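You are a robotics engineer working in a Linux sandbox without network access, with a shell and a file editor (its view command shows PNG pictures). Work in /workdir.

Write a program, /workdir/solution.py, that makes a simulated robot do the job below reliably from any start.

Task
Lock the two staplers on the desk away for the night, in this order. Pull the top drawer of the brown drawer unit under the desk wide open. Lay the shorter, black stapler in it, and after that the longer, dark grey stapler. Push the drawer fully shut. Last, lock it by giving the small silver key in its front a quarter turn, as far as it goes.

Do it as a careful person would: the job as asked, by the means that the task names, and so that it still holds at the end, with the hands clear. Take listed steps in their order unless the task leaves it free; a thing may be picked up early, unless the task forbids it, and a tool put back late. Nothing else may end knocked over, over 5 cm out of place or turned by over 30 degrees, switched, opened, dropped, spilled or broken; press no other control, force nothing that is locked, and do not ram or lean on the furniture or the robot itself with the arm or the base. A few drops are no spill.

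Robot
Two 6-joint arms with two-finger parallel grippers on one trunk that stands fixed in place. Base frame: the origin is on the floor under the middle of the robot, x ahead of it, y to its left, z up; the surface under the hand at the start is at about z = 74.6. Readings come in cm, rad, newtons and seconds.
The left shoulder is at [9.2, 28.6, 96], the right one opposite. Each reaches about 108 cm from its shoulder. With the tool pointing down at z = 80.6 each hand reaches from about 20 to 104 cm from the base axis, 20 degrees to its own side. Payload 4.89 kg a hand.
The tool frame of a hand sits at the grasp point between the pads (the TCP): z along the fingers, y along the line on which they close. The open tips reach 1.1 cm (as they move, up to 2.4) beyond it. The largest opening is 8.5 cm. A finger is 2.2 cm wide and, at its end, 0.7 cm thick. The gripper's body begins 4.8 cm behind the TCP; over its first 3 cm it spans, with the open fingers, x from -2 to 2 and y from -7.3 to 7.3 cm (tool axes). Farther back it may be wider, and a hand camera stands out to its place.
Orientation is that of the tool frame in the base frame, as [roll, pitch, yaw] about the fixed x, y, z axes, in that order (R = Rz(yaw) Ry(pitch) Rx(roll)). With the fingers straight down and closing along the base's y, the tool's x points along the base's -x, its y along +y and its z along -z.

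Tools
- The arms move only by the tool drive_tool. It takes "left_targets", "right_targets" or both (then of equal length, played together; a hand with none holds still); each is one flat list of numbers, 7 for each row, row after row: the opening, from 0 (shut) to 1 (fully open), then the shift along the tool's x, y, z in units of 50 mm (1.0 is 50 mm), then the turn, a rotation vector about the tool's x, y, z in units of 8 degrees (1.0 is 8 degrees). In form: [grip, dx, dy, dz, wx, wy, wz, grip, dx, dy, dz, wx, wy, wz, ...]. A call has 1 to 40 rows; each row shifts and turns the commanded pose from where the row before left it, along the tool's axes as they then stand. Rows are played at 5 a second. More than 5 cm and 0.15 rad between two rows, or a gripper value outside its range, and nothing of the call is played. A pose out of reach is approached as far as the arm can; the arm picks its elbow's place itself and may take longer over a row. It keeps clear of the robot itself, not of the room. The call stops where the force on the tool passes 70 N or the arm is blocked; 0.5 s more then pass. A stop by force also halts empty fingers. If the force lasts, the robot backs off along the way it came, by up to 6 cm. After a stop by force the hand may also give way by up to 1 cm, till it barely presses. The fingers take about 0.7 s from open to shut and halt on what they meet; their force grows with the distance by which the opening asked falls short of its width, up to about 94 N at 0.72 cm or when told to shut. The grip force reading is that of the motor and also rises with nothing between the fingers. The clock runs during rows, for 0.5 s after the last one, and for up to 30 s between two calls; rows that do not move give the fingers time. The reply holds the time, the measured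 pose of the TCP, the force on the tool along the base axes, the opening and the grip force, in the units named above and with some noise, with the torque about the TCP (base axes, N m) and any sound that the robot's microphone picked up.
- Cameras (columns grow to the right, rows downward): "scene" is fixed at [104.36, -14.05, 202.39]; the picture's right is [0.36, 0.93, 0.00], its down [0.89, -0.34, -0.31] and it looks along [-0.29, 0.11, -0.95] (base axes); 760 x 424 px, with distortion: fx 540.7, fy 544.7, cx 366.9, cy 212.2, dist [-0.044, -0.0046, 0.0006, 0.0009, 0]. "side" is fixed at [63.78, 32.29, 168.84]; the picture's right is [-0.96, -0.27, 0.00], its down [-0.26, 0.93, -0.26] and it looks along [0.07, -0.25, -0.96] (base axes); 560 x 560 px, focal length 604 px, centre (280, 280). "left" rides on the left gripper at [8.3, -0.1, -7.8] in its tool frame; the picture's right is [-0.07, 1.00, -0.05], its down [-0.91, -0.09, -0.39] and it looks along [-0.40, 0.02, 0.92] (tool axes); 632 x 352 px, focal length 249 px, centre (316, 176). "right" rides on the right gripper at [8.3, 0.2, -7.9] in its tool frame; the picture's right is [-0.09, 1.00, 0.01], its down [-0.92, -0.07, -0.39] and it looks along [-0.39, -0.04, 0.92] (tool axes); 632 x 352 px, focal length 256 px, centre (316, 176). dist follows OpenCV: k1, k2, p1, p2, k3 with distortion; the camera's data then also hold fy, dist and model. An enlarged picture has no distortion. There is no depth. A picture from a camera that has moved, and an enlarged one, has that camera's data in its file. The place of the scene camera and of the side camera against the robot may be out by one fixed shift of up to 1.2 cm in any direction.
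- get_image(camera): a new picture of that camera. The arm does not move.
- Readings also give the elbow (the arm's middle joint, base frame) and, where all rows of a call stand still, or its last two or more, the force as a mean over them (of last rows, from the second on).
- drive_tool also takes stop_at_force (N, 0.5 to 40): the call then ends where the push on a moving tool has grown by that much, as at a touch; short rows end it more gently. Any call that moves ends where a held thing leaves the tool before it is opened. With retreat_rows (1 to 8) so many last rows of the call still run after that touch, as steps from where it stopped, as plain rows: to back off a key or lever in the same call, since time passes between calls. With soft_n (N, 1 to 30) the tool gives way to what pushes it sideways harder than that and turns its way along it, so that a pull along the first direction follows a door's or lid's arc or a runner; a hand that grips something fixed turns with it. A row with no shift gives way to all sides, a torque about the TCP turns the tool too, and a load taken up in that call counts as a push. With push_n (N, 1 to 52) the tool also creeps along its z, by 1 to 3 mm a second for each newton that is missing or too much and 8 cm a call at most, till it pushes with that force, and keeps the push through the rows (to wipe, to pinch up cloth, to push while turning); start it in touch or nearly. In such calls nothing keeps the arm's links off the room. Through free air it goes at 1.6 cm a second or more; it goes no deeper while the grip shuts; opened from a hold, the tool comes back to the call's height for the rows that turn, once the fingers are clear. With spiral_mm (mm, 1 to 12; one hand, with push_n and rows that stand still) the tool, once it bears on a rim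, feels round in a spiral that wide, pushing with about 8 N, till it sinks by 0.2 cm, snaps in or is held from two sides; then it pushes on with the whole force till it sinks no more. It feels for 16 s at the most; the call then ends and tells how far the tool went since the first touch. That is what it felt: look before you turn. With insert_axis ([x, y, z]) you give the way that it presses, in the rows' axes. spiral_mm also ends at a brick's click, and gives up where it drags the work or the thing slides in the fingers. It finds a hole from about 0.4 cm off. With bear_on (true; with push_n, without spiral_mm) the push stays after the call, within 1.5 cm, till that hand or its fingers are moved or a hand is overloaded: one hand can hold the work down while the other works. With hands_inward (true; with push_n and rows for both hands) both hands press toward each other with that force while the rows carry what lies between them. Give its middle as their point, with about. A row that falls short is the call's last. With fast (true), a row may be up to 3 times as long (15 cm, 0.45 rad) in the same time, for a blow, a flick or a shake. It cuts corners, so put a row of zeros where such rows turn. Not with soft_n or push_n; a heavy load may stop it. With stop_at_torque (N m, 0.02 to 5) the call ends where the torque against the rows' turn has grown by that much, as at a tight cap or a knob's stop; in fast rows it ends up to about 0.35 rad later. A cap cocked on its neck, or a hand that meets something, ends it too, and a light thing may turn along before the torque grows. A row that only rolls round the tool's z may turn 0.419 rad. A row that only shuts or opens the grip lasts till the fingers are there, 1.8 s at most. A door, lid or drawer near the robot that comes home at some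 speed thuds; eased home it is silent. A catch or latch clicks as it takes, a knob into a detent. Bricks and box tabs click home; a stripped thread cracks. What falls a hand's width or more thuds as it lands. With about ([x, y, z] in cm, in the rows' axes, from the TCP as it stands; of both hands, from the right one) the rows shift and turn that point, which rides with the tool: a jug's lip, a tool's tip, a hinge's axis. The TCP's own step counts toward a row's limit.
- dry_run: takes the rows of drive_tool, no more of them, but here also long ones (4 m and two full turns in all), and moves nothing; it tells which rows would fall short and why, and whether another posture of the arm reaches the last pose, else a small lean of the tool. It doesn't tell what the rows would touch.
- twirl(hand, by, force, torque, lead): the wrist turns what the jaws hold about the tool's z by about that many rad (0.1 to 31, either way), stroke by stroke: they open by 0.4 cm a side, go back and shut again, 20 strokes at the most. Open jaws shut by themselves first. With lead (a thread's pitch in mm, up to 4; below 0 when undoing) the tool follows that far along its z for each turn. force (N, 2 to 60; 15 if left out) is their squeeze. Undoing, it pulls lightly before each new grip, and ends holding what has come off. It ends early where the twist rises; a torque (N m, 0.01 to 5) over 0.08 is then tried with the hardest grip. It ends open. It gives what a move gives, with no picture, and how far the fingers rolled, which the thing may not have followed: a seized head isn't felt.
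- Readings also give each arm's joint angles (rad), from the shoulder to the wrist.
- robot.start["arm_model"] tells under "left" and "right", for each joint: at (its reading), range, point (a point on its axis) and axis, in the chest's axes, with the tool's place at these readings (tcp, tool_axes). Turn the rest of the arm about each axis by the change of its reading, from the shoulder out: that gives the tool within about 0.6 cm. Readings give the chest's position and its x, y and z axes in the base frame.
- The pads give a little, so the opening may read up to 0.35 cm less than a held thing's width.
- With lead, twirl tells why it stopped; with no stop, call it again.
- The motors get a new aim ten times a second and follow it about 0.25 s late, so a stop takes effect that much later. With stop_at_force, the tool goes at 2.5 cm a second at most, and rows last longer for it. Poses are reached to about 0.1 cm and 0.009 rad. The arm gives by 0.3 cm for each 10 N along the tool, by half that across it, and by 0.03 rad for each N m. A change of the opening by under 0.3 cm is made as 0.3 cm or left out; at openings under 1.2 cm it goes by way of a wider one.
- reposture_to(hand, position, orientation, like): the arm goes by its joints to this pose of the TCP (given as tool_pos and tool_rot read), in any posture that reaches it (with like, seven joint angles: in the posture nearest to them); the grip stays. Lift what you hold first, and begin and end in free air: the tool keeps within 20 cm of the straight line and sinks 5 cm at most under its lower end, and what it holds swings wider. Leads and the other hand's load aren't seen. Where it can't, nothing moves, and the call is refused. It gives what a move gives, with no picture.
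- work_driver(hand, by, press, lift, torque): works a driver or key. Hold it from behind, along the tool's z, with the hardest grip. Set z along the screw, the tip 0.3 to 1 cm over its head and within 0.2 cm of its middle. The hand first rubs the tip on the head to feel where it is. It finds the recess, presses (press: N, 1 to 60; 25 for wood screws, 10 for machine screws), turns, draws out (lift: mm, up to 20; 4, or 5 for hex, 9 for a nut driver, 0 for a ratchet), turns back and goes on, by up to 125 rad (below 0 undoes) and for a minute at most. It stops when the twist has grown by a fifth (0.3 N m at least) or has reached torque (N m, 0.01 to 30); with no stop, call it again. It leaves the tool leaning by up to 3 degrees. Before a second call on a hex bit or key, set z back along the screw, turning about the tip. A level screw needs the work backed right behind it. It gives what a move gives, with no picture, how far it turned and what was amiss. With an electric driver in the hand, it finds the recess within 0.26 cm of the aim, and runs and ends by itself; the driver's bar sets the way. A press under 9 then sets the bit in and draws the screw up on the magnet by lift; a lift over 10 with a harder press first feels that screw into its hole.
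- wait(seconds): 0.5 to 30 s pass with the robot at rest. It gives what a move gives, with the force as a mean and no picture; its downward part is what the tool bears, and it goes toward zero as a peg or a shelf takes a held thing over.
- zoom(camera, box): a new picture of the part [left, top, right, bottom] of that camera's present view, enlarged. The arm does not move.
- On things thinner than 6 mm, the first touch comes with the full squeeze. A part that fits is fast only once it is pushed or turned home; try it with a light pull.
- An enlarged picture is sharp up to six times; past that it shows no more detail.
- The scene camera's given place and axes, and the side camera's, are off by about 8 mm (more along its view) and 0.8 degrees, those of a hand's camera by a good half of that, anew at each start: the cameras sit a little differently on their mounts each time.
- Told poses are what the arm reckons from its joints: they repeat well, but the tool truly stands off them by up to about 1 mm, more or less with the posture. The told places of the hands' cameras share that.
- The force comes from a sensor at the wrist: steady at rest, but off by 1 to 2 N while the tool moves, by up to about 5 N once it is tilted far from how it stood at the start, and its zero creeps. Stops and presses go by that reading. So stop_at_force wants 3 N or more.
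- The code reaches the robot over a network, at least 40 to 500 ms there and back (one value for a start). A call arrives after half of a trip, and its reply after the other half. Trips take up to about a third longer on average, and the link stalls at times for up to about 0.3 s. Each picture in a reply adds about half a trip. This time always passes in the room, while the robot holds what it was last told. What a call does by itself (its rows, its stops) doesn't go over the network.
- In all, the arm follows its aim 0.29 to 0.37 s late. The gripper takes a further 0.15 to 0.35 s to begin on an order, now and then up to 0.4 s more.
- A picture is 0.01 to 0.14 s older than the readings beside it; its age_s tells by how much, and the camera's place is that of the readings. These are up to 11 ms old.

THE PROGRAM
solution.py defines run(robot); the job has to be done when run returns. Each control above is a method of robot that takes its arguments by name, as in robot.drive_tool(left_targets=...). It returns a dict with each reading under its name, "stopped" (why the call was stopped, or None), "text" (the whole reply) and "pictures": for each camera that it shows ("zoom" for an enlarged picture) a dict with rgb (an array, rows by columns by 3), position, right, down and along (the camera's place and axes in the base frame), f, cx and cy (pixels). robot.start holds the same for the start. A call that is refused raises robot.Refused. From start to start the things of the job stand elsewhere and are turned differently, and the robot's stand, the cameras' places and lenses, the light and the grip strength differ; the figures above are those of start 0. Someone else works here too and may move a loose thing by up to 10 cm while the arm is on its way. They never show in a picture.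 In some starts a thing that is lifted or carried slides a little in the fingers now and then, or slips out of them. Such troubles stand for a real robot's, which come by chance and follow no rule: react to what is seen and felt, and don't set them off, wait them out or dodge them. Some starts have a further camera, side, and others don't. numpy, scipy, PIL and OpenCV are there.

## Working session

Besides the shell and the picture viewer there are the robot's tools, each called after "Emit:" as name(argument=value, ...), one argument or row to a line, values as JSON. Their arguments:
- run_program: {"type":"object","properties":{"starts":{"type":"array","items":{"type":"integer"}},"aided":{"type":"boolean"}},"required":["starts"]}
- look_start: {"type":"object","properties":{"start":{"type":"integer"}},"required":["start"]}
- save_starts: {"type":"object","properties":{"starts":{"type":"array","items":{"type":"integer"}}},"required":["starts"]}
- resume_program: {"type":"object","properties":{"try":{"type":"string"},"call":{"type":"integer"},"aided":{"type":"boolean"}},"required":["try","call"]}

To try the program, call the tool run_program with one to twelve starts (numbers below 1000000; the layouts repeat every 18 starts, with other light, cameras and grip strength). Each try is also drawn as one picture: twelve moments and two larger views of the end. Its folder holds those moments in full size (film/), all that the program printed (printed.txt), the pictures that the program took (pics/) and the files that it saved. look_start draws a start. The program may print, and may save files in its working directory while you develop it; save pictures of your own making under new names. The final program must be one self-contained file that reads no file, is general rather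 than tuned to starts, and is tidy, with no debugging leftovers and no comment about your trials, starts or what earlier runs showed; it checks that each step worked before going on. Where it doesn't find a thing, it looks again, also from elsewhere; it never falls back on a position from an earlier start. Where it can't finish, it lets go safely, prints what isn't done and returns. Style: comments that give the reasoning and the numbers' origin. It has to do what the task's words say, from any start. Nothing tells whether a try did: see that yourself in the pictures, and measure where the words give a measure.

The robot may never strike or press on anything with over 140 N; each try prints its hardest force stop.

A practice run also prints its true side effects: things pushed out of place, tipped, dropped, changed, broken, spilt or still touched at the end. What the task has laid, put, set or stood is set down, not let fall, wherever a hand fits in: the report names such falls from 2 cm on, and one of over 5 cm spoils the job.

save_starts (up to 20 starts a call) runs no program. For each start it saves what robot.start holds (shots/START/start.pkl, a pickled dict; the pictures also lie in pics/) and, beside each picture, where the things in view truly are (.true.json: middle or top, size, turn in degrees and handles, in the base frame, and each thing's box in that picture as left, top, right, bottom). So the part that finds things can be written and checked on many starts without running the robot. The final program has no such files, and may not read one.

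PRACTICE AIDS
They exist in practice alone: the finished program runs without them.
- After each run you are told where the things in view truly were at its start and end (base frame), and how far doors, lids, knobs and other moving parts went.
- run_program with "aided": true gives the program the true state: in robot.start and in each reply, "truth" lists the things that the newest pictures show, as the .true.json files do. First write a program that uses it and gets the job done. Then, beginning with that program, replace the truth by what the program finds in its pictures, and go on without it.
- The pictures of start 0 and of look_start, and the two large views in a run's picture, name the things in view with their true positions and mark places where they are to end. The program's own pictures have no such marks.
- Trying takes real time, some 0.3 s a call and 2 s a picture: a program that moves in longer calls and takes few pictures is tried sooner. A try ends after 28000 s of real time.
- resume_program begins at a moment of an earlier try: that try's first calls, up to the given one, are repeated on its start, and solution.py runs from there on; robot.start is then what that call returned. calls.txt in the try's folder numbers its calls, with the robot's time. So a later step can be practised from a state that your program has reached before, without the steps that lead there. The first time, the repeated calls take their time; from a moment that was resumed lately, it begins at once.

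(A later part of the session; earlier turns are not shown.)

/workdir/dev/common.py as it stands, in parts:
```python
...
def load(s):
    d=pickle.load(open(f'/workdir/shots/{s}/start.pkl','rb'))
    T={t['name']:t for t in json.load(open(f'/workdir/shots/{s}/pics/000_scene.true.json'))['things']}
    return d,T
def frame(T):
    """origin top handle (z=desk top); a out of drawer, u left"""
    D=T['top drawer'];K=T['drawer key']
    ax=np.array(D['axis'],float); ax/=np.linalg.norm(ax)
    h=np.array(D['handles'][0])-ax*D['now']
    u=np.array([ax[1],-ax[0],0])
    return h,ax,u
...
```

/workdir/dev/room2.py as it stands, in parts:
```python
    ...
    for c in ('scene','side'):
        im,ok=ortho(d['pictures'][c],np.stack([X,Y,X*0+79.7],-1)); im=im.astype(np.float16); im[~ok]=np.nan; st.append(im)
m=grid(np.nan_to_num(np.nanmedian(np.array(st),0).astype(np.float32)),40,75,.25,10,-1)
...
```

View /workdir/dev/room2.png

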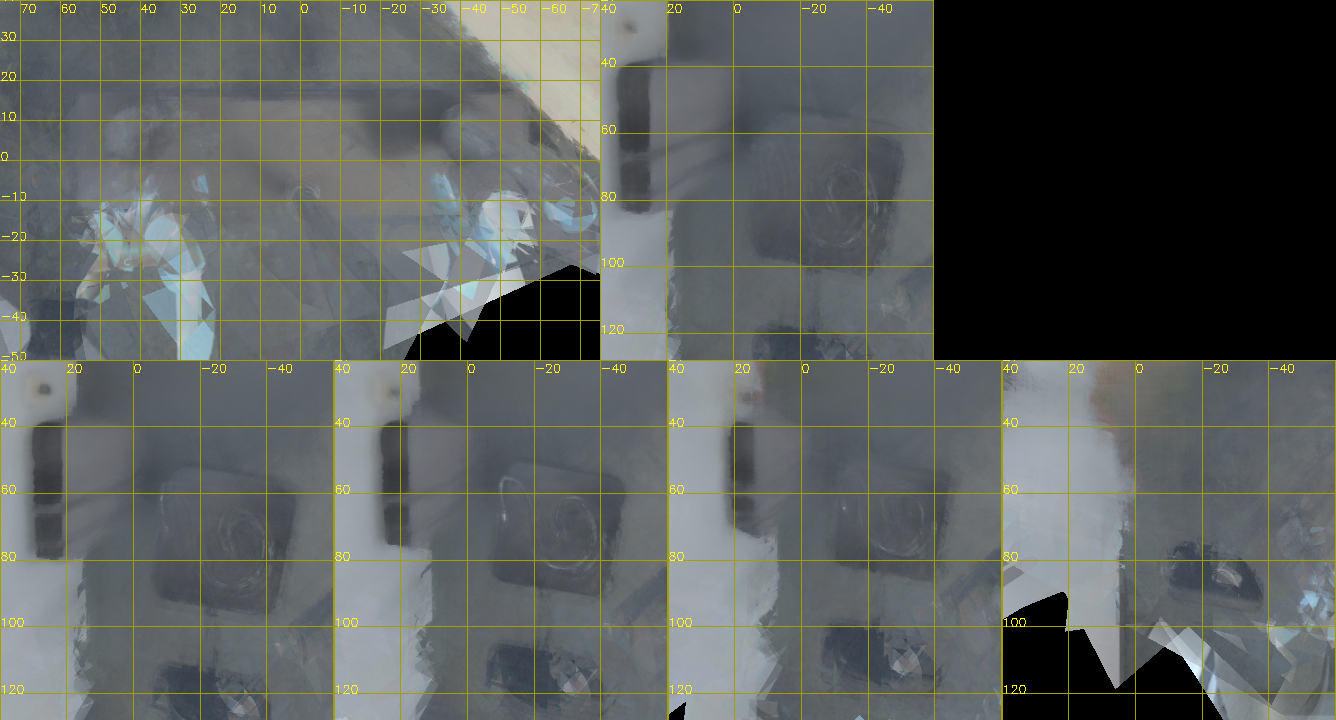

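```bash
cd /workdir/dev; cat > lib0.py <<'E'
import numpy as np, cv2, pickle
from scipy.spatial.transform import Rotation as Rot
np.set_printoptions(precision=2,suppress=True,linewidth=200)
UP=np.array([0,0,1.])
def unit(v): v=np.asarray(v,float); return v/np.linalg.norm(v)
def turn(axis,angle): return Rot.from_rotvec(unit(axis)*angle).as_matrix()
def wrap(a): return (a+np.pi)%(2*np.pi)-np.pi
def axes(z,x):
    z=unit(z); x=unit(x-z*(z@x)); return np.stack([x,np.cross(z,x),z],1)
class Kin:
    def __init__(s,start,side):
        m=start['arm_model'][side]; k=[0,1,3,4,5,6]
        P=np.array(m['point'])[k]; A=np.array(m['axis'])[k]; s.lim=np.array(m['range'])[k]
        s.sg=1 if side=='left' else -1
        n=A[1]; flat=lambda v:np.linalg.norm(v-n*(v@n))
        s.base=P[0]+start['chest position']
        s.l1=flat(P[2]-P[1]); s.l2=flat(P[3]-P[2]); s.d4=abs((P[4]-P[0])@n)
        s.d5=np.linalg.norm(P[5]-P[4]); s.d6=np.linalg.norm(m['tcp']-P[5])
        s.M=np.diag([1.,s.sg,1.])
    def fk(s,q):
        q=np.asarray(q,float)
        e=np.array([np.cos(q[0]),-np.sin(q[0]),0]); n=np.cross(UP,e)
        d=lambda a:np.sin(a)*e+np.cos(a)*UP
        el=s.l1*d(q[1]); w1=el+s.l2*d(q[1]+q[2]); w2=w1-s.d4*n
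        psi=q[1]+q[2]-q[3]; w=d(psi+np.pi/2); v=d(psi)
        z=-v*np.sin(q[4])-n*np.cos(q[4])
        w3=w2+s.d5*w
        x=-w*np.cos(q[5])+np.cross(z,w)*np.sin(q[5])
        R=s.M@np.stack([x,np.cross(z,x),z],1)@s.M
        W=lambda p:s.base+s.M@p
        return W(w3+s.d6*z),R,dict(el=W(el),w1=W(w1),w2=W(w2),w3=W(w3),n=s.M@n,w=s.M@w)
    def ik(s,p,R):
        R=s.M@R@s.M; z=R[:,2]; x=R[:,0]; c=s.M@(p-s.base)-s.d6*z
        r=np.hypot(c[0],c[1]); out=[]
        if r<s.d4: return out
        for h in (np.arctan2(c[1],c[0])+np.arcsin(s.d4/r),np.arctan2(c[1],c[0])+np.pi-np.arcsin(s.d4/r)):
            e=np.array([np.cos(h),np.sin(h),0]); n=np.cross(UP,e)
            for f in (1,-1):
                q5=f*np.arccos(np.clip(-z@n,-1,1)); w=f*unit(np.cross(z,n)+1e-12)
                psi=np.arctan2(-w[2],w@e); t=c-s.d5*w; a,b=t@e,t[2]
                cs=(a*a+b*b-s.l1**2-s.l2**2)/(2*s.l1*s.l2)
                if abs(cs)>1: continue
                q3=np.arccos(cs); q2=np.arctan2(a,b)-np.arctan2(s.l2*np.sin(q3),s.l1+s.l2*cs)
                q=np.array([wrap(-h),wrap(q2),q3,wrap(q2+q3-psi-1.806)+1.806,q5,np.arctan2(x@np.cross(z,w),-x@w)])
                if np.all(q>=s.lim[:,0]) and np.all(q<=s.lim[:,1]): out.append(q)
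        return out
    def caps(s,q):
        p,R,j=s.fk(q); n,w,z,x,y=j['n'],j['w'],R[:,2],R[:,0],R[:,1]; b=s.base
        return [('upper',b-13.8*n,j['el']-13.8*n,6),('elbow',j['el']-16*n,j['el']-1*n,6.2),('fore',j['el']-.7*n,j['w1']-.7*n,4.5),
          ('w1',j['w1']+2*n,j['w2'],4.8),('w2',j['w2']-2*w,j['w3'],4.8),('w3',j['w3']-2*z,p-9*z,4.8),('cam',p-9.5*z+8.5*x-2*y,p-9.5*z+8.5*x+2*y,3),('knuck',p-4.5*z-5.3*y,p-4.5*z+5.3*y,2.2)]
def boxd(P,lo,hi):
    d=np.maximum(np.array(lo)-P,P-np.array(hi)); return np.linalg.norm(np.maximum(d,0),axis=-1)+np.minimum(d.max(-1),0)
def clearance(k,q,h,ax,u,opened=0):
    best=(99,'')
    boxes=dict(desk=([-90,-200,10],[-4.5,28,19.3]),unit=([-50,-20,-55],[-2.5,20,7]),dr=([-3,-19,-8],[-2.5+opened,19,5]),wall=([-200,33,-99],[200,99,200]),seat=([48,-48,-55],[92,-5,-8]),case=([36,12,-55],[82,33,-16]))
    C=k.caps(q);S={}
    for nm,a,b,r in C:
        P=a+np.linspace(0,1,12)[:,None]*(b-a); L=(P-h)@np.stack([ax,u,UP],1);S[nm]=(P,r)
        for bn,(lo,hi) in boxes.items(): best=min(best,(boxd(L,lo,hi).min()-r+(3 if nm in('knuck','cam') else 0),nm+'-'+bn))
        best=min(best,(boxd(P,[-14,-56,75],[16,56,80]).min()-r,nm+'-bar'))
    for a in ('upper','fore'):
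        for b in ('w3','cam','knuck'):
            best=min(best,(np.linalg.norm(S[a][0][:,None]-S[b][0][None,3:],axis=-1).min()-S[a][1]-S[b][1],a+'-'+b))
    return round(float(best[0]),1),best[1]
E
cat > k1.py <<'E'
from common import *
from lib0 import *
for s in (0,4,15,7):
    d,T=load(s)
    for side in('left','right'):
        k=Kin(d,side); q=np.array(d['arm_model'][side]['at'])[[0,1,3,4,5,6]]
        p,R,_=k.fk(q); R0=Rot.from_euler('xyz',d[side+'_tool_rot']).as_matrix()
        print(s,side,p-d[side+'_tool_pos'],np.abs(R-R0).max().round(4),np.abs(k.ik(p,R)[0]-q).max().round(6),np.array([k.l1,k.l2,k.d4,k.d5,k.d6]))
        # generic check
        m=d['arm_model'][side]; q2=q+np.array([.3,-.2,.4,.5,-.7,.9]); p=np.array(m['tcp']);R=np.array(m['tool_axes']).T
        for i,dq in reversed(list(zip([0,1,3,4,5,6],q2-q))):
            M=turn(m['axis'][i],dq); p=M@(p-m['point'][i])+m['point'][i]; R=M@R
        p2,R2,_=k.fk(q2); print('   ',p+d['chest position']-p2,np.abs(R-R2).max().round(4))
for s in (0,6,10,4,9,15):
    d,T=load(s);h,ax,u=frame(T);k=Kin(d,'left'); print('START',s)
    for tilt in (0,25,45,65):
        z=-ax*np.cos(np.radians(tilt))-UP*np.sin(np.radians(tilt))
        for o in (0,35):
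            print(' handle',tilt,o,[(q,clearance(k,q,h,ax,u,o)) for q in k.ik(h+o*ax,axes(z,u))[:2]])
    print(' key',[(q,clearance(k,q,h,ax,u)) for q in k.ik(h-15*u+2*UP+ax,axes(-ax,-UP))])
E
python3 k1.py | sed 's/array//g'
```

```text
0 left [4.04 0.97 9.99] 0.0006 0.0 [42.5  39.2  13.39 14.14 14.2 ]
    [-2.11 -6.33 -8.53] 0.0001
0 right [4.07 0.7  9.98] 0.0004 0.0 [42.5  39.2  13.4  14.14 14.2 ]
    [-4.44  4.96 -8.53] 0.0001
4 left [ 3.78  1.71 10.04] 0.0009 0.0 [42.5  39.21 13.4  14.14 14.2 ]
    [-0.93 -6.58 -8.56] 0.0001
4 right [ 3.37  2.44 10.01] 0.001 0.0 [42.5  39.2  13.4  14.15 14.2 ]
    [-6.18  2.56 -8.52] 0.0
15 left [-0.54  4.11  9.98] 0.0008 0.0 [42.5  39.2  13.4  14.14 14.2 ]
    [ 6.06 -2.76 -8.53] 0.0002
15 right [3.21 2.62 9.99] 0.0003 0.0 [42.5  39.2  13.39 14.14 14.21]
    [-6.31  2.13 -8.52] 0.0002
7 left [ 4.13  0.18 10.01] 0.0006 0.0 [42.5  39.19 13.4  14.14 14.2 ]
    [-3.24 -5.82 -8.53] 0.0001
7 right [ 4.13 -0.1  10.01] 0.0002 0.0 [42.5  39.2  13.4  14.14 14.2 ]
    [-3.44  5.71 -8.53] 0.0001
START 0
 handle 0 0 [(([-0.12,  1.77,  0.29,  0.48, -0.73,  1.57]), (6.7, 'w3-dr'))]
 handle 0 35 [(([-0.6 ,  1.31,  1.52,  1.27, -0.25,  1.57]), (4.6, 'w3-seat'))]
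 handle 25 0 []
 handle 25 35 [(([-0.58,  1.63,  1.54,  3.69,  0.51, -2.56]), (1.2, 'w2-seat')), (([-0.58,  1.48,  1.02, -0.12, -0.51,  0.58]), (5.5, 'knuck-dr'))]
 handle 45 0 [(([-0.08,  1.81,  0.57,  2.99,  1.04, -2.2 ]), (2.7, 'knuck-unit'))]
 handle 45 35 [(([-0.53,  1.47,  1.69,  3.47,  0.84, -2.7 ]), (3.5, 'knuck-dr')), (([-0.53,  1.5 ,  0.91, -0.42, -0.84,  0.44]), (3.5, 'knuck-dr'))]
 handle 65 0 [(([-0.05,  1.67,  0.7 ,  2.69,  1.27, -2.29]), (0.4, 'knuck-unit'))]
 handle 65 35 [(([-0.46,  1.36,  1.73,  3.27,  1.17, -2.72]), (1.8, 'knuck-dr')), (([-0.46,  1.54,  0.78, -0.65, -1.17,  0.42]), (1.8, 'knuck-dr'))]
 key []
START 6
 handle 0 0 []
 handle 0 35 [(([-0.44,  1.43,  1.12,  0.98, -0.32,  1.57]), (4.6, 'w3-seat'))]
 handle 25 0 []
 handle 25 35 [(([-0.42,  1.7 ,  1.15,  3.48,  0.55, -2.44]), (-0.2, 'w2-seat')), (([-0.42,  1.75,  0.32, -0.44, -0.55,  0.7 ]), (5.5, 'knuck-dr'))]
 handle 45 0 []
 handle 45 35 [(([-0.38,  1.52,  1.35,  3.23,  0.86, -2.62]), (3.5, 'knuck-dr'))]
 handle 65 0 []
 handle 65 35 [(([-0.33,  1.42,  1.39,  3.01,  1.18, -2.66]), (1.8, 'knuck-dr'))]
 key []
START 10
 handle 0 0 [(([-0.2 ,  1.51,  0.92,  0.86, -0.7 ,  1.57]), (6.7, 'w3-dr'))]
 handle 0 35 [(([-0.77,  1.28,  1.74,  1.45, -0.13,  1.57]), (4.6, 'w3-seat'))]
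 handle 25 0 [(([-0.18,  1.88,  0.71,  3.54,  0.82, -2.02]), (5.1, 'knuck-unit')), (([-0.18,  1.72,  0.3 , -0.17, -0.82,  1.12]), (5.1, 'knuck-unit'))]
 handle 25 35 [(([-0.74,  1.61,  1.79,  3.72,  0.46, -2.78]), (4.1, 'w2-seat')), (([-0.74,  1.46,  1.23, -0.13, -0.46,  0.36]), (5.5, 'knuck-dr'))]
 handle 45 0 [(([-0.15,  1.66,  1.02,  3.28,  1.02, -2.23]), (2.7, 'knuck-unit'))]
 handle 45 35 [(([-0.68,  1.47,  1.9 ,  3.58,  0.81, -2.84]), (3.5, 'knuck-dr')), (([-0.68,  1.42,  1.21, -0.3 , -0.81,  0.3 ]), (3.5, 'knuck-dr'))]
 handle 65 0 [(([-0.11,  1.53,  1.11,  2.96,  1.27, -2.31]), (0.4, 'knuck-unit'))]
 handle 65 35 [(([-0.6 ,  1.36,  1.93,  3.43,  1.15, -2.82]), (1.8, 'knuck-dr')), (([-0.6 ,  1.42,  1.14, -0.45, -1.15,  0.33]), (1.8, 'knuck-dr'))]
 key []
START 4
 handle 0 0 [(([-1.12,  1.3 ,  1.51,  1.23, -0.36,  1.57]), (6.7, 'w3-dr'))]
 handle 0 35 [(([-1.85,  1.25,  1.8 ,  1.48,  0.37,  1.57]), (4.6, 'w3-seat')), (([-1.85,  1.92,  1.11,  4.61, -0.37, -1.57]), (-5.4, 'w1-seat'))]
 handle 25 0 [(([-1.1 ,  1.65,  1.46,  3.78,  0.57, -2.38]), (5.1, 'knuck-unit')), (([-1.1 ,  1.42,  1.07,  0.02, -0.57,  0.76]), (5.1, 'knuck-unit'))]
 handle 25 35 [(([-1.83,  1.26,  2.09,  2.72,  0.55,  2.44]), (5.5, 'knuck-dr')), (([-1.83,  1.69,  1.12, -0.97, -0.55, -0.7 ]), (5.5, 'knuck-dr'))]
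 handle 45 0 [(([-1.05,  1.47,  1.64,  3.51,  0.87, -2.57]), (2.7, 'knuck-unit')), (([-1.05,  1.47,  0.9 , -0.37, -0.87,  0.57]), (2.7, 'knuck-unit'))]
 handle 45 35 [(([-1.76,  1.28,  2.13,  3.14,  0.82,  2.75]), (3.5, 'knuck-dr')), (([-1.76,  1.5 ,  1.25, -0.66, -0.82, -0.39]), (3.5, 'knuck-dr'))]
 handle 65 0 [(([-0.99,  1.35,  1.69,  3.26,  1.19, -2.61]), (0.4, 'knuck-unit')), (([-0.99,  1.55,  0.71, -0.67, -1.19,  0.53]), (-1.7, 'w2-desk'))]
 handle 65 35 [(([-1.67,  1.28,  2.14,  3.33,  1.14,  2.93]), (1.8, 'knuck-dr')), (([-1.67,  1.39,  1.32, -0.52, -1.14, -0.21]), (1.8, 'knuck-dr'))]
 key [(([-1.01,  1.87,  1.26,  4.7 ,  0.47, -0.  ]), (3.4, 'fore-w3'))]
START 9
 handle 0 0 [(([-1.1 ,  1.29,  1.57,  1.29, -0.42,  1.57]), (6.7, 'w3-dr'))]
 handle 0 35 [(([-1.89,  1.25,  1.91,  1.6 ,  0.36,  1.57]), (4.6, 'w3-seat')), (([-1.89,  1.93,  1.22,  4.72, -0.36, -1.57]), (-5.3, 'w1-seat'))]
 handle 25 0 [(([-1.07,  1.68,  1.47,  3.89,  0.61, -2.29]), (5.1, 'knuck-unit')), (([-1.07,  1.37,  1.2 ,  0.18, -0.61,  0.85]), (5.1, 'knuck-unit'))]
 handle 25 35 [(([-1.85,  1.31,  2.18,  2.88,  0.54,  2.46]), (5.5, 'knuck-dr')), (([-1.85,  1.66,  1.26, -0.83, -0.54, -0.69]), (5.5, 'knuck-dr'))]
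 handle 45 0 [(([-1.03,  1.5 ,  1.66,  3.6 ,  0.9 , -2.49]), (2.7, 'knuck-unit')), (([-1.03,  1.43,  1.02, -0.25, -0.9 ,  0.65]), (2.7, 'knuck-unit'))]
 handle 45 35 [(([-1.78,  1.35,  2.21,  3.3 ,  0.82,  2.78]), (3.5, 'knuck-dr')), (([-1.78,  1.48,  1.39, -0.53, -0.82, -0.37]), (3.5, 'knuck-dr'))]
 handle 65 0 [(([-0.96,  1.37,  1.72,  3.33,  1.2 , -2.54]), (0.4, 'knuck-unit')), (([-0.96,  1.5 ,  0.82, -0.58, -1.2 ,  0.6 ]), (-2.6, 'w2-desk'))]
 handle 65 35 [(([-1.69,  1.34,  2.21,  3.47,  1.14,  2.96]), (1.8, 'knuck-dr')), (([-1.69,  1.36,  1.46, -0.4 , -1.14, -0.18]), (1.8, 'knuck-dr'))]
 key [(([-0.96,  1.88,  1.28,  4.73,  0.56, -0.  ]), (3.4, 'fore-w3'))]
START 15
 handle 0 0 [(([-1.44,  1.93,  1.1 ,  4.59,  0.22, -1.57]), (3.5, 'fore-w3')), (([-1.44,  1.25,  1.79,  1.46, -0.22,  1.57]), (6.7, 'w3-dr'))]
 handle 0 35 [(([-2.28,  1.24,  1.9 ,  1.57,  0.62,  1.57]), (4.6, 'w3-seat')), (([-2.28,  1.92,  1.22,  4.71, -0.62, -1.57]), (-8.7, 'w1-seat'))]
 handle 25 0 [(([-1.41,  1.62,  1.77,  3.88,  0.5 , -2.6 ]), (5.1, 'knuck-unit')), (([-1.41,  1.36,  1.36,  0.06, -0.5 ,  0.54]), (5.1, 'knuck-unit'))]
 handle 25 35 [(([-2.25,  1.2 ,  2.17,  2.5 ,  0.72,  2.14]), (4.0, 'w1-bar')), (([-2.25,  1.71,  1.26, -1.04, -0.72, -1.01]), (0.3, 'w1-seat'))]
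 handle 45 0 [(([-1.35,  1.47,  1.91,  3.67,  0.83, -2.72]), (2.7, 'knuck-unit')), (([-1.35,  1.36,  1.29, -0.2 , -0.83,  0.42]), (2.7, 'knuck-unit'))]
 handle 45 35 [(([-2.19,  1.25,  2.26,  3.04,  0.91,  2.45]), (1.9, 'w1-bar')), (([-2.19,  1.52,  1.39, -0.7 , -0.91, -0.69]), (3.5, 'knuck-dr'))]
 handle 65 0 [(([-1.27,  1.34,  1.96,  3.47,  1.17, -2.72]), (0.4, 'knuck-unit')), (([-1.27,  1.37,  1.19, -0.4 , -1.17,  0.42]), (-0.3, 'w2-desk'))]
 handle 65 35 [(([-2.1 ,  1.29,  2.28,  3.38,  1.18,  2.67]), (1.8, 'knuck-dr')), (([-2.1 ,  1.37,  1.49, -0.47, -1.18, -0.47]), (1.8, 'knuck-dr'))]
 key []
```

```bash
cd /workdir/dev; python3 - <<'E'
s=open('lib0.py').read()
s=s.replace("s.d5=np.linalg.norm(P[5]-P[4]); s.d6=np.linalg.norm(m['tcp']-P[5])","s.d5=abs((P[5]-P[4])@A[4]); s.d6=abs((m['tcp']-P[4])@A[5])")
open('lib0.py','w').write(s)
s=open('k1.py').read()
s=s[:s.index("for s in (0,6,10")].replace("(0,4,15,7)","(0,15)")
s+='''
def f(k,p,R,h,ax,u,o=0):
    return ' '.join('[e%.1f w%.1f q5 %+.2f c%.0f %s]'%(q[2],q[3],q[4],*clearance(k,q,h,ax,u,o)) for q in k.ik(p,R)) or '-'
for s in (0,6,10,4,15):
    d,T=load(s);h,ax,u=frame(T);k=Kin(d,'left'); print('START',s)
    for tilt in (0,25,45,65):
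        z=-ax*np.cos(np.radians(tilt))-UP*np.sin(np.radians(tilt))
        print(' handle',tilt,f(k,h,axes(z,u),h,ax,u),'||',f(k,h+35*ax,axes(z,u),h,ax,u,35))
    print(' key',f(k,h-15*u+2*UP+ax,axes(-ax,u),h,ax,u), 'right:',f(Kin(d,'right'),h-15*u+2*UP+ax,axes(-ax,u),h,ax,u))
'''
open('k1.py','w').write(s)
E
python3 k1.py
```

```text
0 left [ 0.01 -0.   -0.01] 0.0006 0.0 [42.5  39.2  13.39 10.   24.2 ]
    [ 0.   -0.01  0.  ] 0.0001
0 right [-0.01 -0.01 -0.02] 0.0004 0.0 [42.5 39.2 13.4 10.  24.2]
    [ 0.01 -0.   -0.  ] 0.0001
15 left [ 0.   -0.   -0.02] 0.0008 0.0 [42.5 39.2 13.4 10.  24.2]
    [-0.01  0.   -0.01] 0.0002
15 right [ 0.01 -0.02  0.  ] 0.0003 0.0 [42.5  39.2  13.39 10.   24.21]
    [-0.01  0.01  0.01] 0.0002
START 0
 handle 0 [e0.8 w0.8 q5 -0.62 c7 w3-dr] || [e1.1 w4.5 q5 +0.05 c0 w2-seat] [e1.6 w1.4 q5 -0.05 c5 w3-seat]
 handle 25 [e0.8 w3.5 q5 +0.76 c5 knuck-unit] [e0.4 w-0.1 q5 -0.76 c5 knuck-unit] || [e1.8 w3.4 q5 +0.45 c6 knuck-dr] [e1.3 w-0.3 q5 -0.45 c6 knuck-dr]
 handle 45 [e1.0 w3.1 q5 +1.00 c3 knuck-unit] || [e1.9 w3.3 q5 +0.80 c4 knuck-dr] [e1.3 w-0.4 q5 -0.80 c4 knuck-dr]
 handle 65 [e0.9 w2.7 q5 +1.26 c0 knuck-unit] || [e1.8 w3.1 q5 +1.16 c2 knuck-dr] [e1.2 w-0.5 q5 -1.16 c2 knuck-dr]
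 key [e0.8 w4.2 q5 +0.76 c6 upper-bar] [e1.3 w1.1 q5 -0.76 c8 w3-dr] right: -
START 6
 handle 0 - || [e1.2 w1.1 q5 -0.17 c5 w3-seat]
 handle 25 - || [e1.4 w3.3 q5 +0.48 c6 knuck-dr] [e0.8 w-0.4 q5 -0.48 c6 knuck-dr]
 handle 45 - || [e1.5 w3.1 q5 +0.82 c4 knuck-dr] [e0.8 w-0.6 q5 -0.82 c4 knuck-dr]
 handle 65 - || [e1.5 w2.9 q5 +1.17 c2 knuck-dr] [e0.6 w-0.9 q5 -1.17 c2 knuck-dr]
 key [e0.8 w0.8 q5 -0.75 c8 w3-dr] right: -
START 10
 handle 0 [e1.2 w1.1 q5 -0.57 c7 w3-dr] || [e1.7 w1.6 q5 +0.10 c5 w3-seat] [e1.3 w4.7 q5 -0.10 c-1 w1-seat]
 handle 25 [e1.2 w3.7 q5 +0.73 c5 knuck-unit] [e1.0 w0.1 q5 -0.73 c5 knuck-unit] || [e2.0 w3.3 q5 +0.44 c6 knuck-dr] [e1.4 w-0.4 q5 -0.44 c6 knuck-dr]
 handle 45 [e1.3 w3.3 q5 +0.98 c3 knuck-unit] [e0.7 w-0.4 q5 -0.98 c3 knuck-unit] || [e2.1 w3.3 q5 +0.79 c4 knuck-dr] [e1.5 w-0.3 q5 -0.79 c4 knuck-dr]
 handle 65 [e1.3 w2.9 q5 +1.25 c0 knuck-unit] || [e2.1 w3.3 q5 +1.14 c2 knuck-dr] [e1.5 w-0.4 q5 -1.14 c2 knuck-dr]
 key [e1.1 w4.5 q5 +0.72 c6 fore-w3] [e1.6 w1.4 q5 -0.72 c8 w3-dr] right: -
START 4
 handle 0 [e1.1 w4.5 q5 +0.17 c6 fore-w3] [e1.6 w1.4 q5 -0.17 c7 w3-dr] || [e1.7 w1.5 q5 +0.57 c5 w3-seat] [e1.2 w4.6 q5 -0.57 c-7 w1-seat]
 handle 25 [e1.7 w3.6 q5 +0.48 c5 knuck-unit] [e1.3 w-0.0 q5 -0.48 c5 knuck-unit] || [e2.0 w2.3 q5 +0.67 c6 knuck-dr] [e1.4 w-1.1 q5 -0.67 c6 knuck-dr]
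 handle 45 [e1.8 w3.4 q5 +0.83 c3 knuck-unit] [e1.3 w-0.3 q5 -0.83 c3 knuck-unit] || [e2.1 w2.8 q5 +0.87 c4 knuck-dr] [e1.5 w-0.7 q5 -0.87 c4 knuck-dr]
 handle 65 [e1.8 w3.1 q5 +1.18 c0 knuck-unit] [e1.2 w-0.5 q5 -1.18 c0 knuck-unit] || [e2.2 w3.1 q5 +1.15 c2 knuck-dr] [e1.6 w-0.5 q5 -1.15 c2 knuck-dr]
 key [e2.0 w1.7 q5 -0.22 c8 w3-dr] right: -
START 15
 handle 0 [e1.8 w1.6 q5 +0.02 c7 w3-dr] [e1.3 w4.7 q5 -0.02 c5 w1-seat] || [e1.7 w1.5 q5 +0.80 c5 w3-seat] [e1.2 w4.6 q5 -0.80 c-7 w1-seat]
 handle 25 [e2.0 w3.5 q5 +0.44 c5 knuck-unit] [e1.6 w-0.2 q5 -0.44 c5 knuck-unit] || [e2.0 w2.2 q5 +0.85 c6 knuck-dr] [e1.4 w-1.1 q5 -0.85 c5 w1-seat]
 handle 45 [e2.1 w3.5 q5 +0.80 c3 knuck-unit] [e1.6 w-0.2 q5 -0.80 c3 knuck-unit] || [e2.2 w2.7 q5 +0.99 c4 knuck-dr] [e1.6 w-0.8 q5 -0.99 c4 knuck-dr]
 handle 65 [e2.1 w3.3 q5 +1.16 c0 knuck-unit] [e1.5 w-0.3 q5 -1.16 c0 knuck-unit] || [e2.3 w3.1 q5 +1.20 c2 knuck-dr] [e1.7 w-0.5 q5 -1.20 c2 knuck-dr]
 key [e2.2 w2.0 q5 +0.06 c7 w1-bar] [e1.7 w-1.1 q5 -0.06 c3 w1-seat] right: -
```

```bash
cd /workdir/dev; cat > xlib.py <<'E'
class X:
    def __init__(s,robot):
        s.r=robot; s.now=robot.start; s.k={h:Kin(robot.start,h) for h in('left','right')}; s.g={h:s.now[h+'_width']/8.5 for h in s.k}; s.pics=[]
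        s.T={}
        s.truth(robot.start)
    def truth(s,r):
        t=r.get('truth')
        if t:
            for x in (t['things'] if isinstance(t,dict) else t): s.T[x['name']]=x
    def frame(s):
        D=s.T['top drawer']; ax=unit(D['axis']); return np.array(D['handles'][0])-ax*D['now'],ax,np.array([ax[1],-ax[0],0])
    def q(s,h): return np.array(s.now[h+'_joint angles'])[[0,1,3,4,5,6]]
    def pose(s,h): return np.array(s.now[h+'_tool_pos']),Rot.from_euler('xyz',s.now[h+'_tool_rot']).as_matrix()
    def rep(s,h,tag=''):
        n=s.now; print(tag,'t',n['t'],n[h+'_tool_pos'],'F',n[h+'_wrist_force'],'M',n[h+'_wrist_torque'],'w',n[h+'_width'],n[h+'_finger_force'],n['stopped'],list(n.get('pictures',{})),[l for l in n['text'].split('\n') if not l.startswith(('left_','right_','chest','t:'))])
    def rows(s,h,poses,step=4.5,ang=.14):
        p,R=s.pose(h); out=[]
        for p1,R1 in poses:
            rv=Rot.from_matrix(R.T@R1).as_rotvec(); n=max(1,int(np.ceil(max(np.linalg.norm(p1-p)/step,np.linalg.norm(rv)/ang))))
            dp=(p1-p)/n
            for i in range(n):
                out.append([min(1,s.g[h]),*(R.T@dp/5),*(np.degrees(rv)/n/8)]); R=R@Rot.from_rotvec(rv/n).as_matrix()
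            p=p1
        return out
    def drive(s,h,poses,step=4.5,ang=.14,tag='drive',**kw):
        rows=s.rows(h,poses,step,ang)
        for i in range(0,len(rows),40):
            s.now=s.r.drive_tool(**{h+'_targets':[float(v) for r in rows[i:i+40] for v in r]},**kw); s.truth(s.now)
            if s.now['stopped']: break
        p,R=s.pose(h); s.rep(h,f'{tag} n={len(rows)} err {p-poses[-1][0]} {Rot.from_matrix(R.T@poses[-1][1]).magnitude():.3f}')
    def grip(s,h,w,n=1,**kw):
        s.g[h]=w/8.5; s.now=s.r.drive_tool(**{h+'_targets':[s.g[h],0,0,0,0,0,0]*n},**kw); s.rep(h,f'grip {w}')
    def sol(s,h,p,R,br):
        c=[q for q in s.k[h].ik(p,R) if q[4]*br>0]
        return min(c,key=lambda q:np.abs(q-s.q(h)).sum())
    def go(s,h,p,R,br=1,rep=False):
        q0=s.q(h); q1=s.sol(h,p,R,br); path=[q0+(q1-q0)*t for t in np.linspace(0,1,int(np.abs(q1-q0).max()/.1)+2)[1:]]
        c=min(clearance(s.k[h],q,*s.frame(),s.T['top drawer']['now']) for q in path); print('go',q0,q1,c)
        assert c[0]>1
        if rep or q0[4]*q1[4]<0:
            s.now=s.r.reposture_to(hand=h,position=p.tolist(),orientation=Rot.from_matrix(R).as_euler('xyz').tolist(),like=np.insert(q1,2,0).tolist()); s.rep(h,'reposture')
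        else: s.drive(h,[s.k[h].fk(q)[:2] for q in path])
        print('   dq',s.q(h)-q1)
    def pic(s,cam,name,box=None):
        r=s.r.zoom(camera=cam,box=[int(b) for b in box]) if box is not None else s.r.get_image(camera=cam); s.truth(r)
        p=dict(r['pictures']['zoom' if box is not None else cam]); p['name']=name; p['T']=dict(s.T); p['read']={k:v for k,v in s.now.items() if k not in('pictures','truth')}
        s.pics.append(p); pickle.dump(s.pics,open('pics.pkl','wb')); print('pic',name,p['rgb'].shape,p['f'],p['cx'],p['cy'],r.get('t'),[k for k in r if not k.startswith(('left_','right_'))] if len(s.pics)<3 else '')
        return p
    def zoomat(s,cam,name,X,half):
        p=s.pic(cam,name); d=X-p['position']; z=d@p['along']; x=p['cx']+p['f']*(d@p['right'])/z; y=p['cy']+p['f']*(d@p['down'])/z; r=half*p['f']/z
        H,W=p['rgb'].shape[:2]
        return s.pic(cam,name+'_z',[max(0,x-r),max(0,y-r),min(W,x+r),min(H,y+r)])
E
cat > e1.py <<'E'
def run(robot):
    x=X(robot); h,a,u=x.frame(); key=h-15.1*u+2.15*UP
    print(type(robot.start['truth']),[m for m in dir(robot) if not m.startswith('_')])
    Z=lambda t:-a*np.cos(np.radians(t))-UP*np.sin(np.radians(t))
    x.go('left',h+22*a-8*u+22*UP,axes(Z(65),a))
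    x.zoomat('left','far',h-5*u,22)
    x.go('left',h+8*a-8*u+10*UP,axes(Z(65),a))
    x.zoomat('left','top',h-9*u,10)
    x.go('left',h+22*a-8*u+22*UP,axes(Z(65),a),rep=True)
    for nm in('grey stapler','black stapler'):
        S=x.T[nm]; c=np.array(S['centre']); yaw=np.radians(S['yaw']); l=np.array([-np.sin(yaw),np.cos(yaw),0])
        if l[0]>0: l=-l
        x.go('right',c+UP*16-8.3*l,axes(-UP,l)); x.zoomat('right',nm[:4]+'top',c,9)
        w=np.cross(UP,l); 
        if w@(c-[6,-42,0])>0: w=-w
        x.go('right',c+UP*8+14*w,axes(-UP-.6*w,w)); x.zoomat('right',nm[:4]+'side',c,9)
    x.go('right',np.array([50,-40,100.]),axes(-UP,np.array([-1.,0,0])))
    R=axes(-a,u)
    r=robot.dry_run(left_targets=[float(v) for r in x.rows('left',[(key+20*a+15*UP,R)]) for v in r]); print(r['text'],list(r))
    x.go('left',key+22*a+15*UP,R,br=-1)
    x.go('left',key+15*a,R,br=-1); x.zoomat('left','front',h-9*u,12)
    x.go('left',key+6*a,R,br=-1); x.zoomat('left','keyL',key-a,4)
    x.go('left',key+6*a,axes(-a,-UP),br=-1) if False else None
    x.go('left',key+6*a-8.3*u,R,br=-1); x.zoomat('left','keyF',key-a,4)
    x.zoomat('side','side',key,10)
E
cat lib0.py xlib.py e1.py > ../solution.py
```

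```text
(no output)
```

Emit:
run_program(
  starts=[0],
  aided=true,
)

```text
start 0: the program ran to its end; ended at 45 s after 33 calls; force stops 0; side effects: none; picture: runs/003_start0/film.png
truly, at the start (base frame, cm): top drawer middle [109.7, 15.0, 49.3], slid to 0.0 (shut 0.0, open 35.0); black stapler middle [83.4, -17.4, 76.2], turned -139.0 degrees; grey stapler middle [55.5, -34.3, 76.2], turned 0.0 degrees; drawer key middle [86.9, 14.6, 57.5], turned to 0.0 degrees (shut 0.0, open 90.0); grey stapler lever middle [55.5, -33.5, 79.0], turned to -0.0 degrees (shut 0.0, open 10.0); grey stapler tray middle [55.5, -33.1, 77.3], slid to 0.02 (shut 0.0, open 8.2); black stapler release button middle [79.5, -12.9, 76.2], slid to -0.0 (shut 0.0, open 0.3); black stapler lever middle [83.7, -17.8, 78.8], turned to -0.0 degrees (shut 0.0, open 12.0); black stapler magazine middle [83.2, -17.2, 77.8], turned to 0.0 degrees (shut 0.0, open 8.0); black stapler tray middle [84.1, -18.3, 77.3], slid to 0.02 (shut 0.0, open 8.2); invoice bottom sheet middle [82.4, -49.4, 74.6], its own corners [[78.5, -37.1, 74.6], [69.6, -49.0, 74.6], [86.4, -61.6, 74.6], [95.3, -49.8, 74.6]], 100% lying open; invoice top sheet middle [82.9, -49.3, 74.7], its own corners [[79.3, -36.9, 74.7], [70.1, -48.5, 74.7], [86.5, -61.6, 74.7], [95.7, -50.0, 74.7]], 100% lying open
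truly, at the end (base frame, cm): top drawer middle [109.7, 15.0, 49.3], slid to 0.0 (shut 0.0, open 35.0); black stapler middle [83.4, -17.4, 76.2], turned -139.0 degrees; grey stapler middle [55.5, -34.3, 76.2], turned 0.0 degrees; drawer key middle [86.9, 14.6, 57.5], turned to 0.0 degrees (shut 0.0, open 90.0); grey stapler lever middle [55.5, -33.5, 79.0], turned to -0.0 degrees (shut 0.0, open 10.0); grey stapler tray middle [55.5, -33.1, 77.3], slid to 0.02 (shut 0.0, open 8.2); black stapler release button middle [79.5, -12.9, 76.2], slid to -0.0 (shut 0.0, open 0.3); order form bottom sheet middle [69.5, -63.3, 74.6], its own corners [[67.1, -50.7, 74.6], [56.8, -61.3, 74.6], [71.9, -75.9, 74.6], [82.2, -65.2, 74.6]], 100% lying open; order form top sheet middle [70.0, -63.2, 74.7], its own corners [[67.9, -50.5, 74.7], [57.3, -60.9, 74.7], [72.1, -75.9, 74.7], [82.6, -65.5, 74.7]], 100% lying open; black stapler lever middle [83.7, -17.8, 78.8], turned to -0.0 degrees (shut 0.0, open 12.0); invoice bottom sheet middle [82.4, -49.4, 74.6], its own corners [[78.5, -37.1, 74.6], [69.6, -49.0, 74.6], [86.4, -61.6, 74.6], [95.3, -49.8, 74.6]], 100% lying open; middle drawer middle [109.8, 15.0, 34.3], slid to 0.0 (shut 0.0, open 35.0); invoice top sheet middle [82.9, -49.3, 74.7], its own corners [[79.3, -36.9, 74.7], [70.1, -48.5, 74.7], [86.5, -61.6, 74.7], [95.7, -50.0, 74.7]], 100% lying open
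truly, parts that move: top drawer slides from 0 (shut) to 350 (open) mm: 0 at the start, 0 to 0 on the way, 0 at the end; drawer key turns from 0 (shut) to 90 (open) degrees: 0 at the start, 0 to 0 on the way, 0 at the end; grey stapler lever turns from 0 (shut) to 10 (open) degrees: -0 at the start, -0 to -0 on the way, -0 at the end; grey stapler tray slides from 0 (shut) to 82 (open) mm: 0.2 at the start, 0.2 to 0.2 on the way, 0.2 at the end; black stapler release button slides from 0 (shut) to 3 (open) mm: -0 at the start, -0 to -0 on the way, -0 at the end; black stapler lever turns from 0 (shut) to 12 (open) degrees: -0 at the start, -0 to -0 on the way, -0 at the end; black stapler magazine turns from 0 (shut) to 8 (open) degrees: 0 at the start, 0 to 0 on the way, 0 at the end; black stapler tray slides from 0 (shut) to 82 (open) mm: 0.2 at the start, 0.2 to 0.2 on the way, 0.2 at the end
0.06 0.96 0.71 1.67 1.57 0.92] [-0.11  0.56  1.91  2.86  1.18 -0.75] (7.1, 'fore-w3')
drive n=17 err [ 0.06 -0.04 -0.04] 0.008 t 27.9 [72.89, -26.62, 84.16] F [1.7, -0.2, 0.2] M [0.05, 0.21, 0.08] w 8.51 0.1 None [] ["right joints allow a turn about the tool's z of: [3.665, -2.269]"]
   dq [-0.    0.    0.    0.01 -0.    0.  ]
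pic blacside (352, 632, 3) 256.5 316.0 176.0 None 
pic blacside_z (352, 632, 3) 516.0 284.8 50.3 None 
go [-0.11  0.57  1.91  2.87  1.18 -0.74] [-0.26 -0.11  2.05  1.94  1.57 -0.26] (7.1, 'fore-w3')
drive n=10 err [ 0.07 -0.02  0.06] 0.006 t 31.9 [50.07, -40.02, 100.06] F [0.2, -0.2, -0.2] M [0.03, 0.02, -0.02] w 8.51 0.1 None [] ["right joints allow a turn about the tool's z of: [3.316, -2.793]"]
   dq [-0.   -0.   -0.    0.   -0.   -0.01]
every row is in reach ['stopped', 'text', 'every row is in reach', 'truth', 'pictures']
go [-0.26  0.66  1.9   2.81  1.21 -0.94] [-0.44  0.94  2.01  1.38 -0.41  1.57] (7.9, 'fore-w3')
reposture t 36.2 [67.64, 31.57, 72.42] F [1.2, 0.5, 0.0] M [-0.03, 0.03, -0.13] w 8.51 0.1 None [] []
   dq [ 0.   -0.   -0.   -0.01 -0.   -0.  ]
go [-0.44  0.94  2.01  1.38 -0.41  1.57] [-0.3   1.33  1.67  1.43 -0.55  1.57] (7.4, 'w3-seat')
drive n=4 err [0.08 0.08 0.02] 0.009 t 37.9 [72.94, 27.05, 57.47] F [0.8, 1.4, -0.2] M [-0.05, 0.02, -0.19] w 8.51 0.0 None [] ["left joints allow a turn about the tool's z of: [4.538, -1.396]"]
   dq [-0.    0.   -0.    0.02  0.    0.01]
pic front (352, 632, 3) 248.9 316.0 176.0 None 
pic front_z (352, 632, 3) 371.2 371.2 262.5 None 
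go [-0.3   1.33  1.67  1.45 -0.55  1.58] [-0.15  1.37  1.45  1.25 -0.7   1.57] (8.6, 'fore-w3')
drive n=3 err [ 0.01  0.01 -0.03] 0.005 t 40.4 [79.63, 21.04, 57.42] F [1.1, 1.8, -0.3] M [-0.08, 0.01, -0.26] w 8.51 0.1 None [] ["left joints allow a turn about the tool's z of: [4.538, -1.396]"]
   dq [-0.    0.   -0.   -0.01  0.   -0.01]
pic keyL (352, 632, 3) 248.9 316.0 176.0 None 
pic keyL_z (352, 632, 3) 736.2 316.0 103.5 None 
go [-0.15  1.37  1.45  1.24 -0.69  1.56] [-0.04  1.34  1.6   1.36 -0.81  1.57] (8.5, 'fore-w3')
drive n=2 err [ 0.02 -0.02 -0.03] 0.010 t 42.7 [74.16, 14.78, 57.42] F [1.7, 1.4, -0.3] M [-0.07, 0.02, -0.27] w 8.51 0.0 None [] ["left joints allow a turn about the tool's z of: [4.538, -1.396]"]
   dq [ 0.   -0.    0.   -0.01 -0.01 -0.01]
pic keyF (352, 632, 3) 248.9 316.0 176.0 None 
pic keyF_z (352, 632, 3) 621.3 344.7 439.4 None 
pic side (560, 560, 3) 604.5 280.0 280.0 None 
pic side_z (560, 560, 3) 3163.5 717.0 5.2 None
```

```bash
cd /workdir; ls runs/003_start0 runs/003_start0/*/ | head -60 | tr '\n' ' '; head -16 runs/003_start0/printed.txt | cut -c1-330; cat > dev/sheet.py <<'E'
import pickle,sys,cv2,numpy as np
P=pickle.load(open(sys.argv[1]+'/pics.pkl','rb')); names=sys.argv[3:]; nc=int(sys.argv[2])
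ims=[]
for p in P:
    if names and p['name'] not in names: continue
    im=p['rgb'][:,:,::-1]; im=(255*(im/255)**.7).astype(np.uint8)
    if im.shape[:2]!=(352,632):
        k=min(352/im.shape[0],632/im.shape[1]); im=cv2.resize(im,None,fx=k,fy=k,interpolation=cv2.INTER_AREA); im=np.pad(im,((0,352-im.shape[0]),(0,632-im.shape[1]),(0,0)))
    im=im.copy(); cv2.putText(im,p['name'],(5,20),0,.7,(0,255,255),2); ims.append(im)
while len(ims)%nc: ims.append(ims[0]*0)
cv2.imwrite('/workdir/dev/sheet.png',np.vstack([np.hstack(ims[i:i+nc]) for i in range(0,len(ims),nc)]))
E
python3 dev/sheet.py runs/003_start0 3 far top top_z greytop_z greyside_z blactop_z blacside_z front keyL keyL_z keyF_z side_z
```

```text
runs/003_start0: calls.txt film film.png pics pics.pkl printed.txt solution.py  runs/003_start0/film/: 00_0s.png 01_6s.png 02_6s.png 03_12s.png 04_17s.png 05_23s.png 06_23s.png 07_28s.png 08_36s.png 09_41s.png 10_41s.png 11_45s.png  runs/003_start0/pics/: 000_left.json 000_left.png 000_right.json 000_right.png 000_scene.json 000_scene.png 000_side.json 000_side.png 002_left.json 002_left.png 003_zoom.json 003_zoom.png 006_left.json 006_left.png 007_zoom.json 007_zoom.png 011_right.json 011_right.png 012_zoom.json 012_zoom.png 014_right.json 014_right.png 016_zoom.json 016_zoom.png 019_right.json 019_right.png 020_zoom.json 020_zoom.png 023_right.json 023_right.png 024_zoom.json 024_zoom.png 030_left.json 030_left.png 031_zoom.json 031_zoom.png <class 'list'> ['Refused', 'start']
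go [-0.24  0.25  1.57  1.82  1.57 -0.24] [-0.26  0.66  1.91  2.82  1.21 -0.93] (7.2, 'fore-w3')
drive n=10 err [-0.01 -0.01 -0.  ] 0.003 t 2.9 [72.29, 36.92, 77.3] F [0.6, -0.3, -0.1] M [0.04, 0.09, -0.02] w 8.51 0.2 None [] ["left joints allow a turn about the tool's z of: [2.094, -3.84]"]
   dq [0. 0. 0. 0. 0. 0.]
pic far (352, 632, 3) 248.9 316.0 176.0 None ['stopped', 'text', 'taken', 'truth', 'pictures']
pic far_z (352, 632, 3) 333.1 296.6 156.6 None ['stopped', 'text', '1.34 times; it has an f, cx and cy of its own', 'truth', 'pictures']
go [-0.26  0.66  1.91  2.82  1.22 -0.93] [-0.08  1.06  1.5   2.87  1.26 -0.76] (7.7, 'fore-w3')
drive n=5 err [ 0.   -0.1   0.06] 0.005 t 5.7 [82.81, 27.58, 65.36] F [0.4, -0.3, -0.4] M [0.01, 0.06, -0.02] w 8.51 0.1 None [] ["left joints allow a turn about the tool's z of: [2.269, -3.665]"]
   dq [ 0.   -0.   -0.   -0.01  0.   -0.  ]
pic top (352, 632, 3) 248.9 316.0 176.0 None 
pic top_z (352, 632, 3) 403.7 334.7 134.6 None 
go [-0.08  1.06  1.49  2.86  1.26 -0.76] [-0.26  0.66  1.91  2.82  1.21 -0.93] (7.7, 'fore-w3')
reposture t 8.4 [72.31, 36.97, 77.33] F [1.3, -0.3, -0.7] M [0.0, 0.15, -0.07] w 8.51 0.0 None [] []
   dq [-0.  0.  0. -0. -0. -0.]
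go [0.17 0.33 1.68 2.   1.57 0.17] [-0.29  0.12  2.04  2.16  1.57  1.28] (7.1, 'fore-w3')
drive n=12 err [-0.05 -0.02 -0.04] 0.006 t 11.9 [55.45, -42.62, 92.16] F [-0.3, -0.2, 0.1] M [0.02, -0.05, -0.01] w 8.51 0.1 None [] ["right joints allow a turn about the tool's z of: [1.745, -4.189]"]
```

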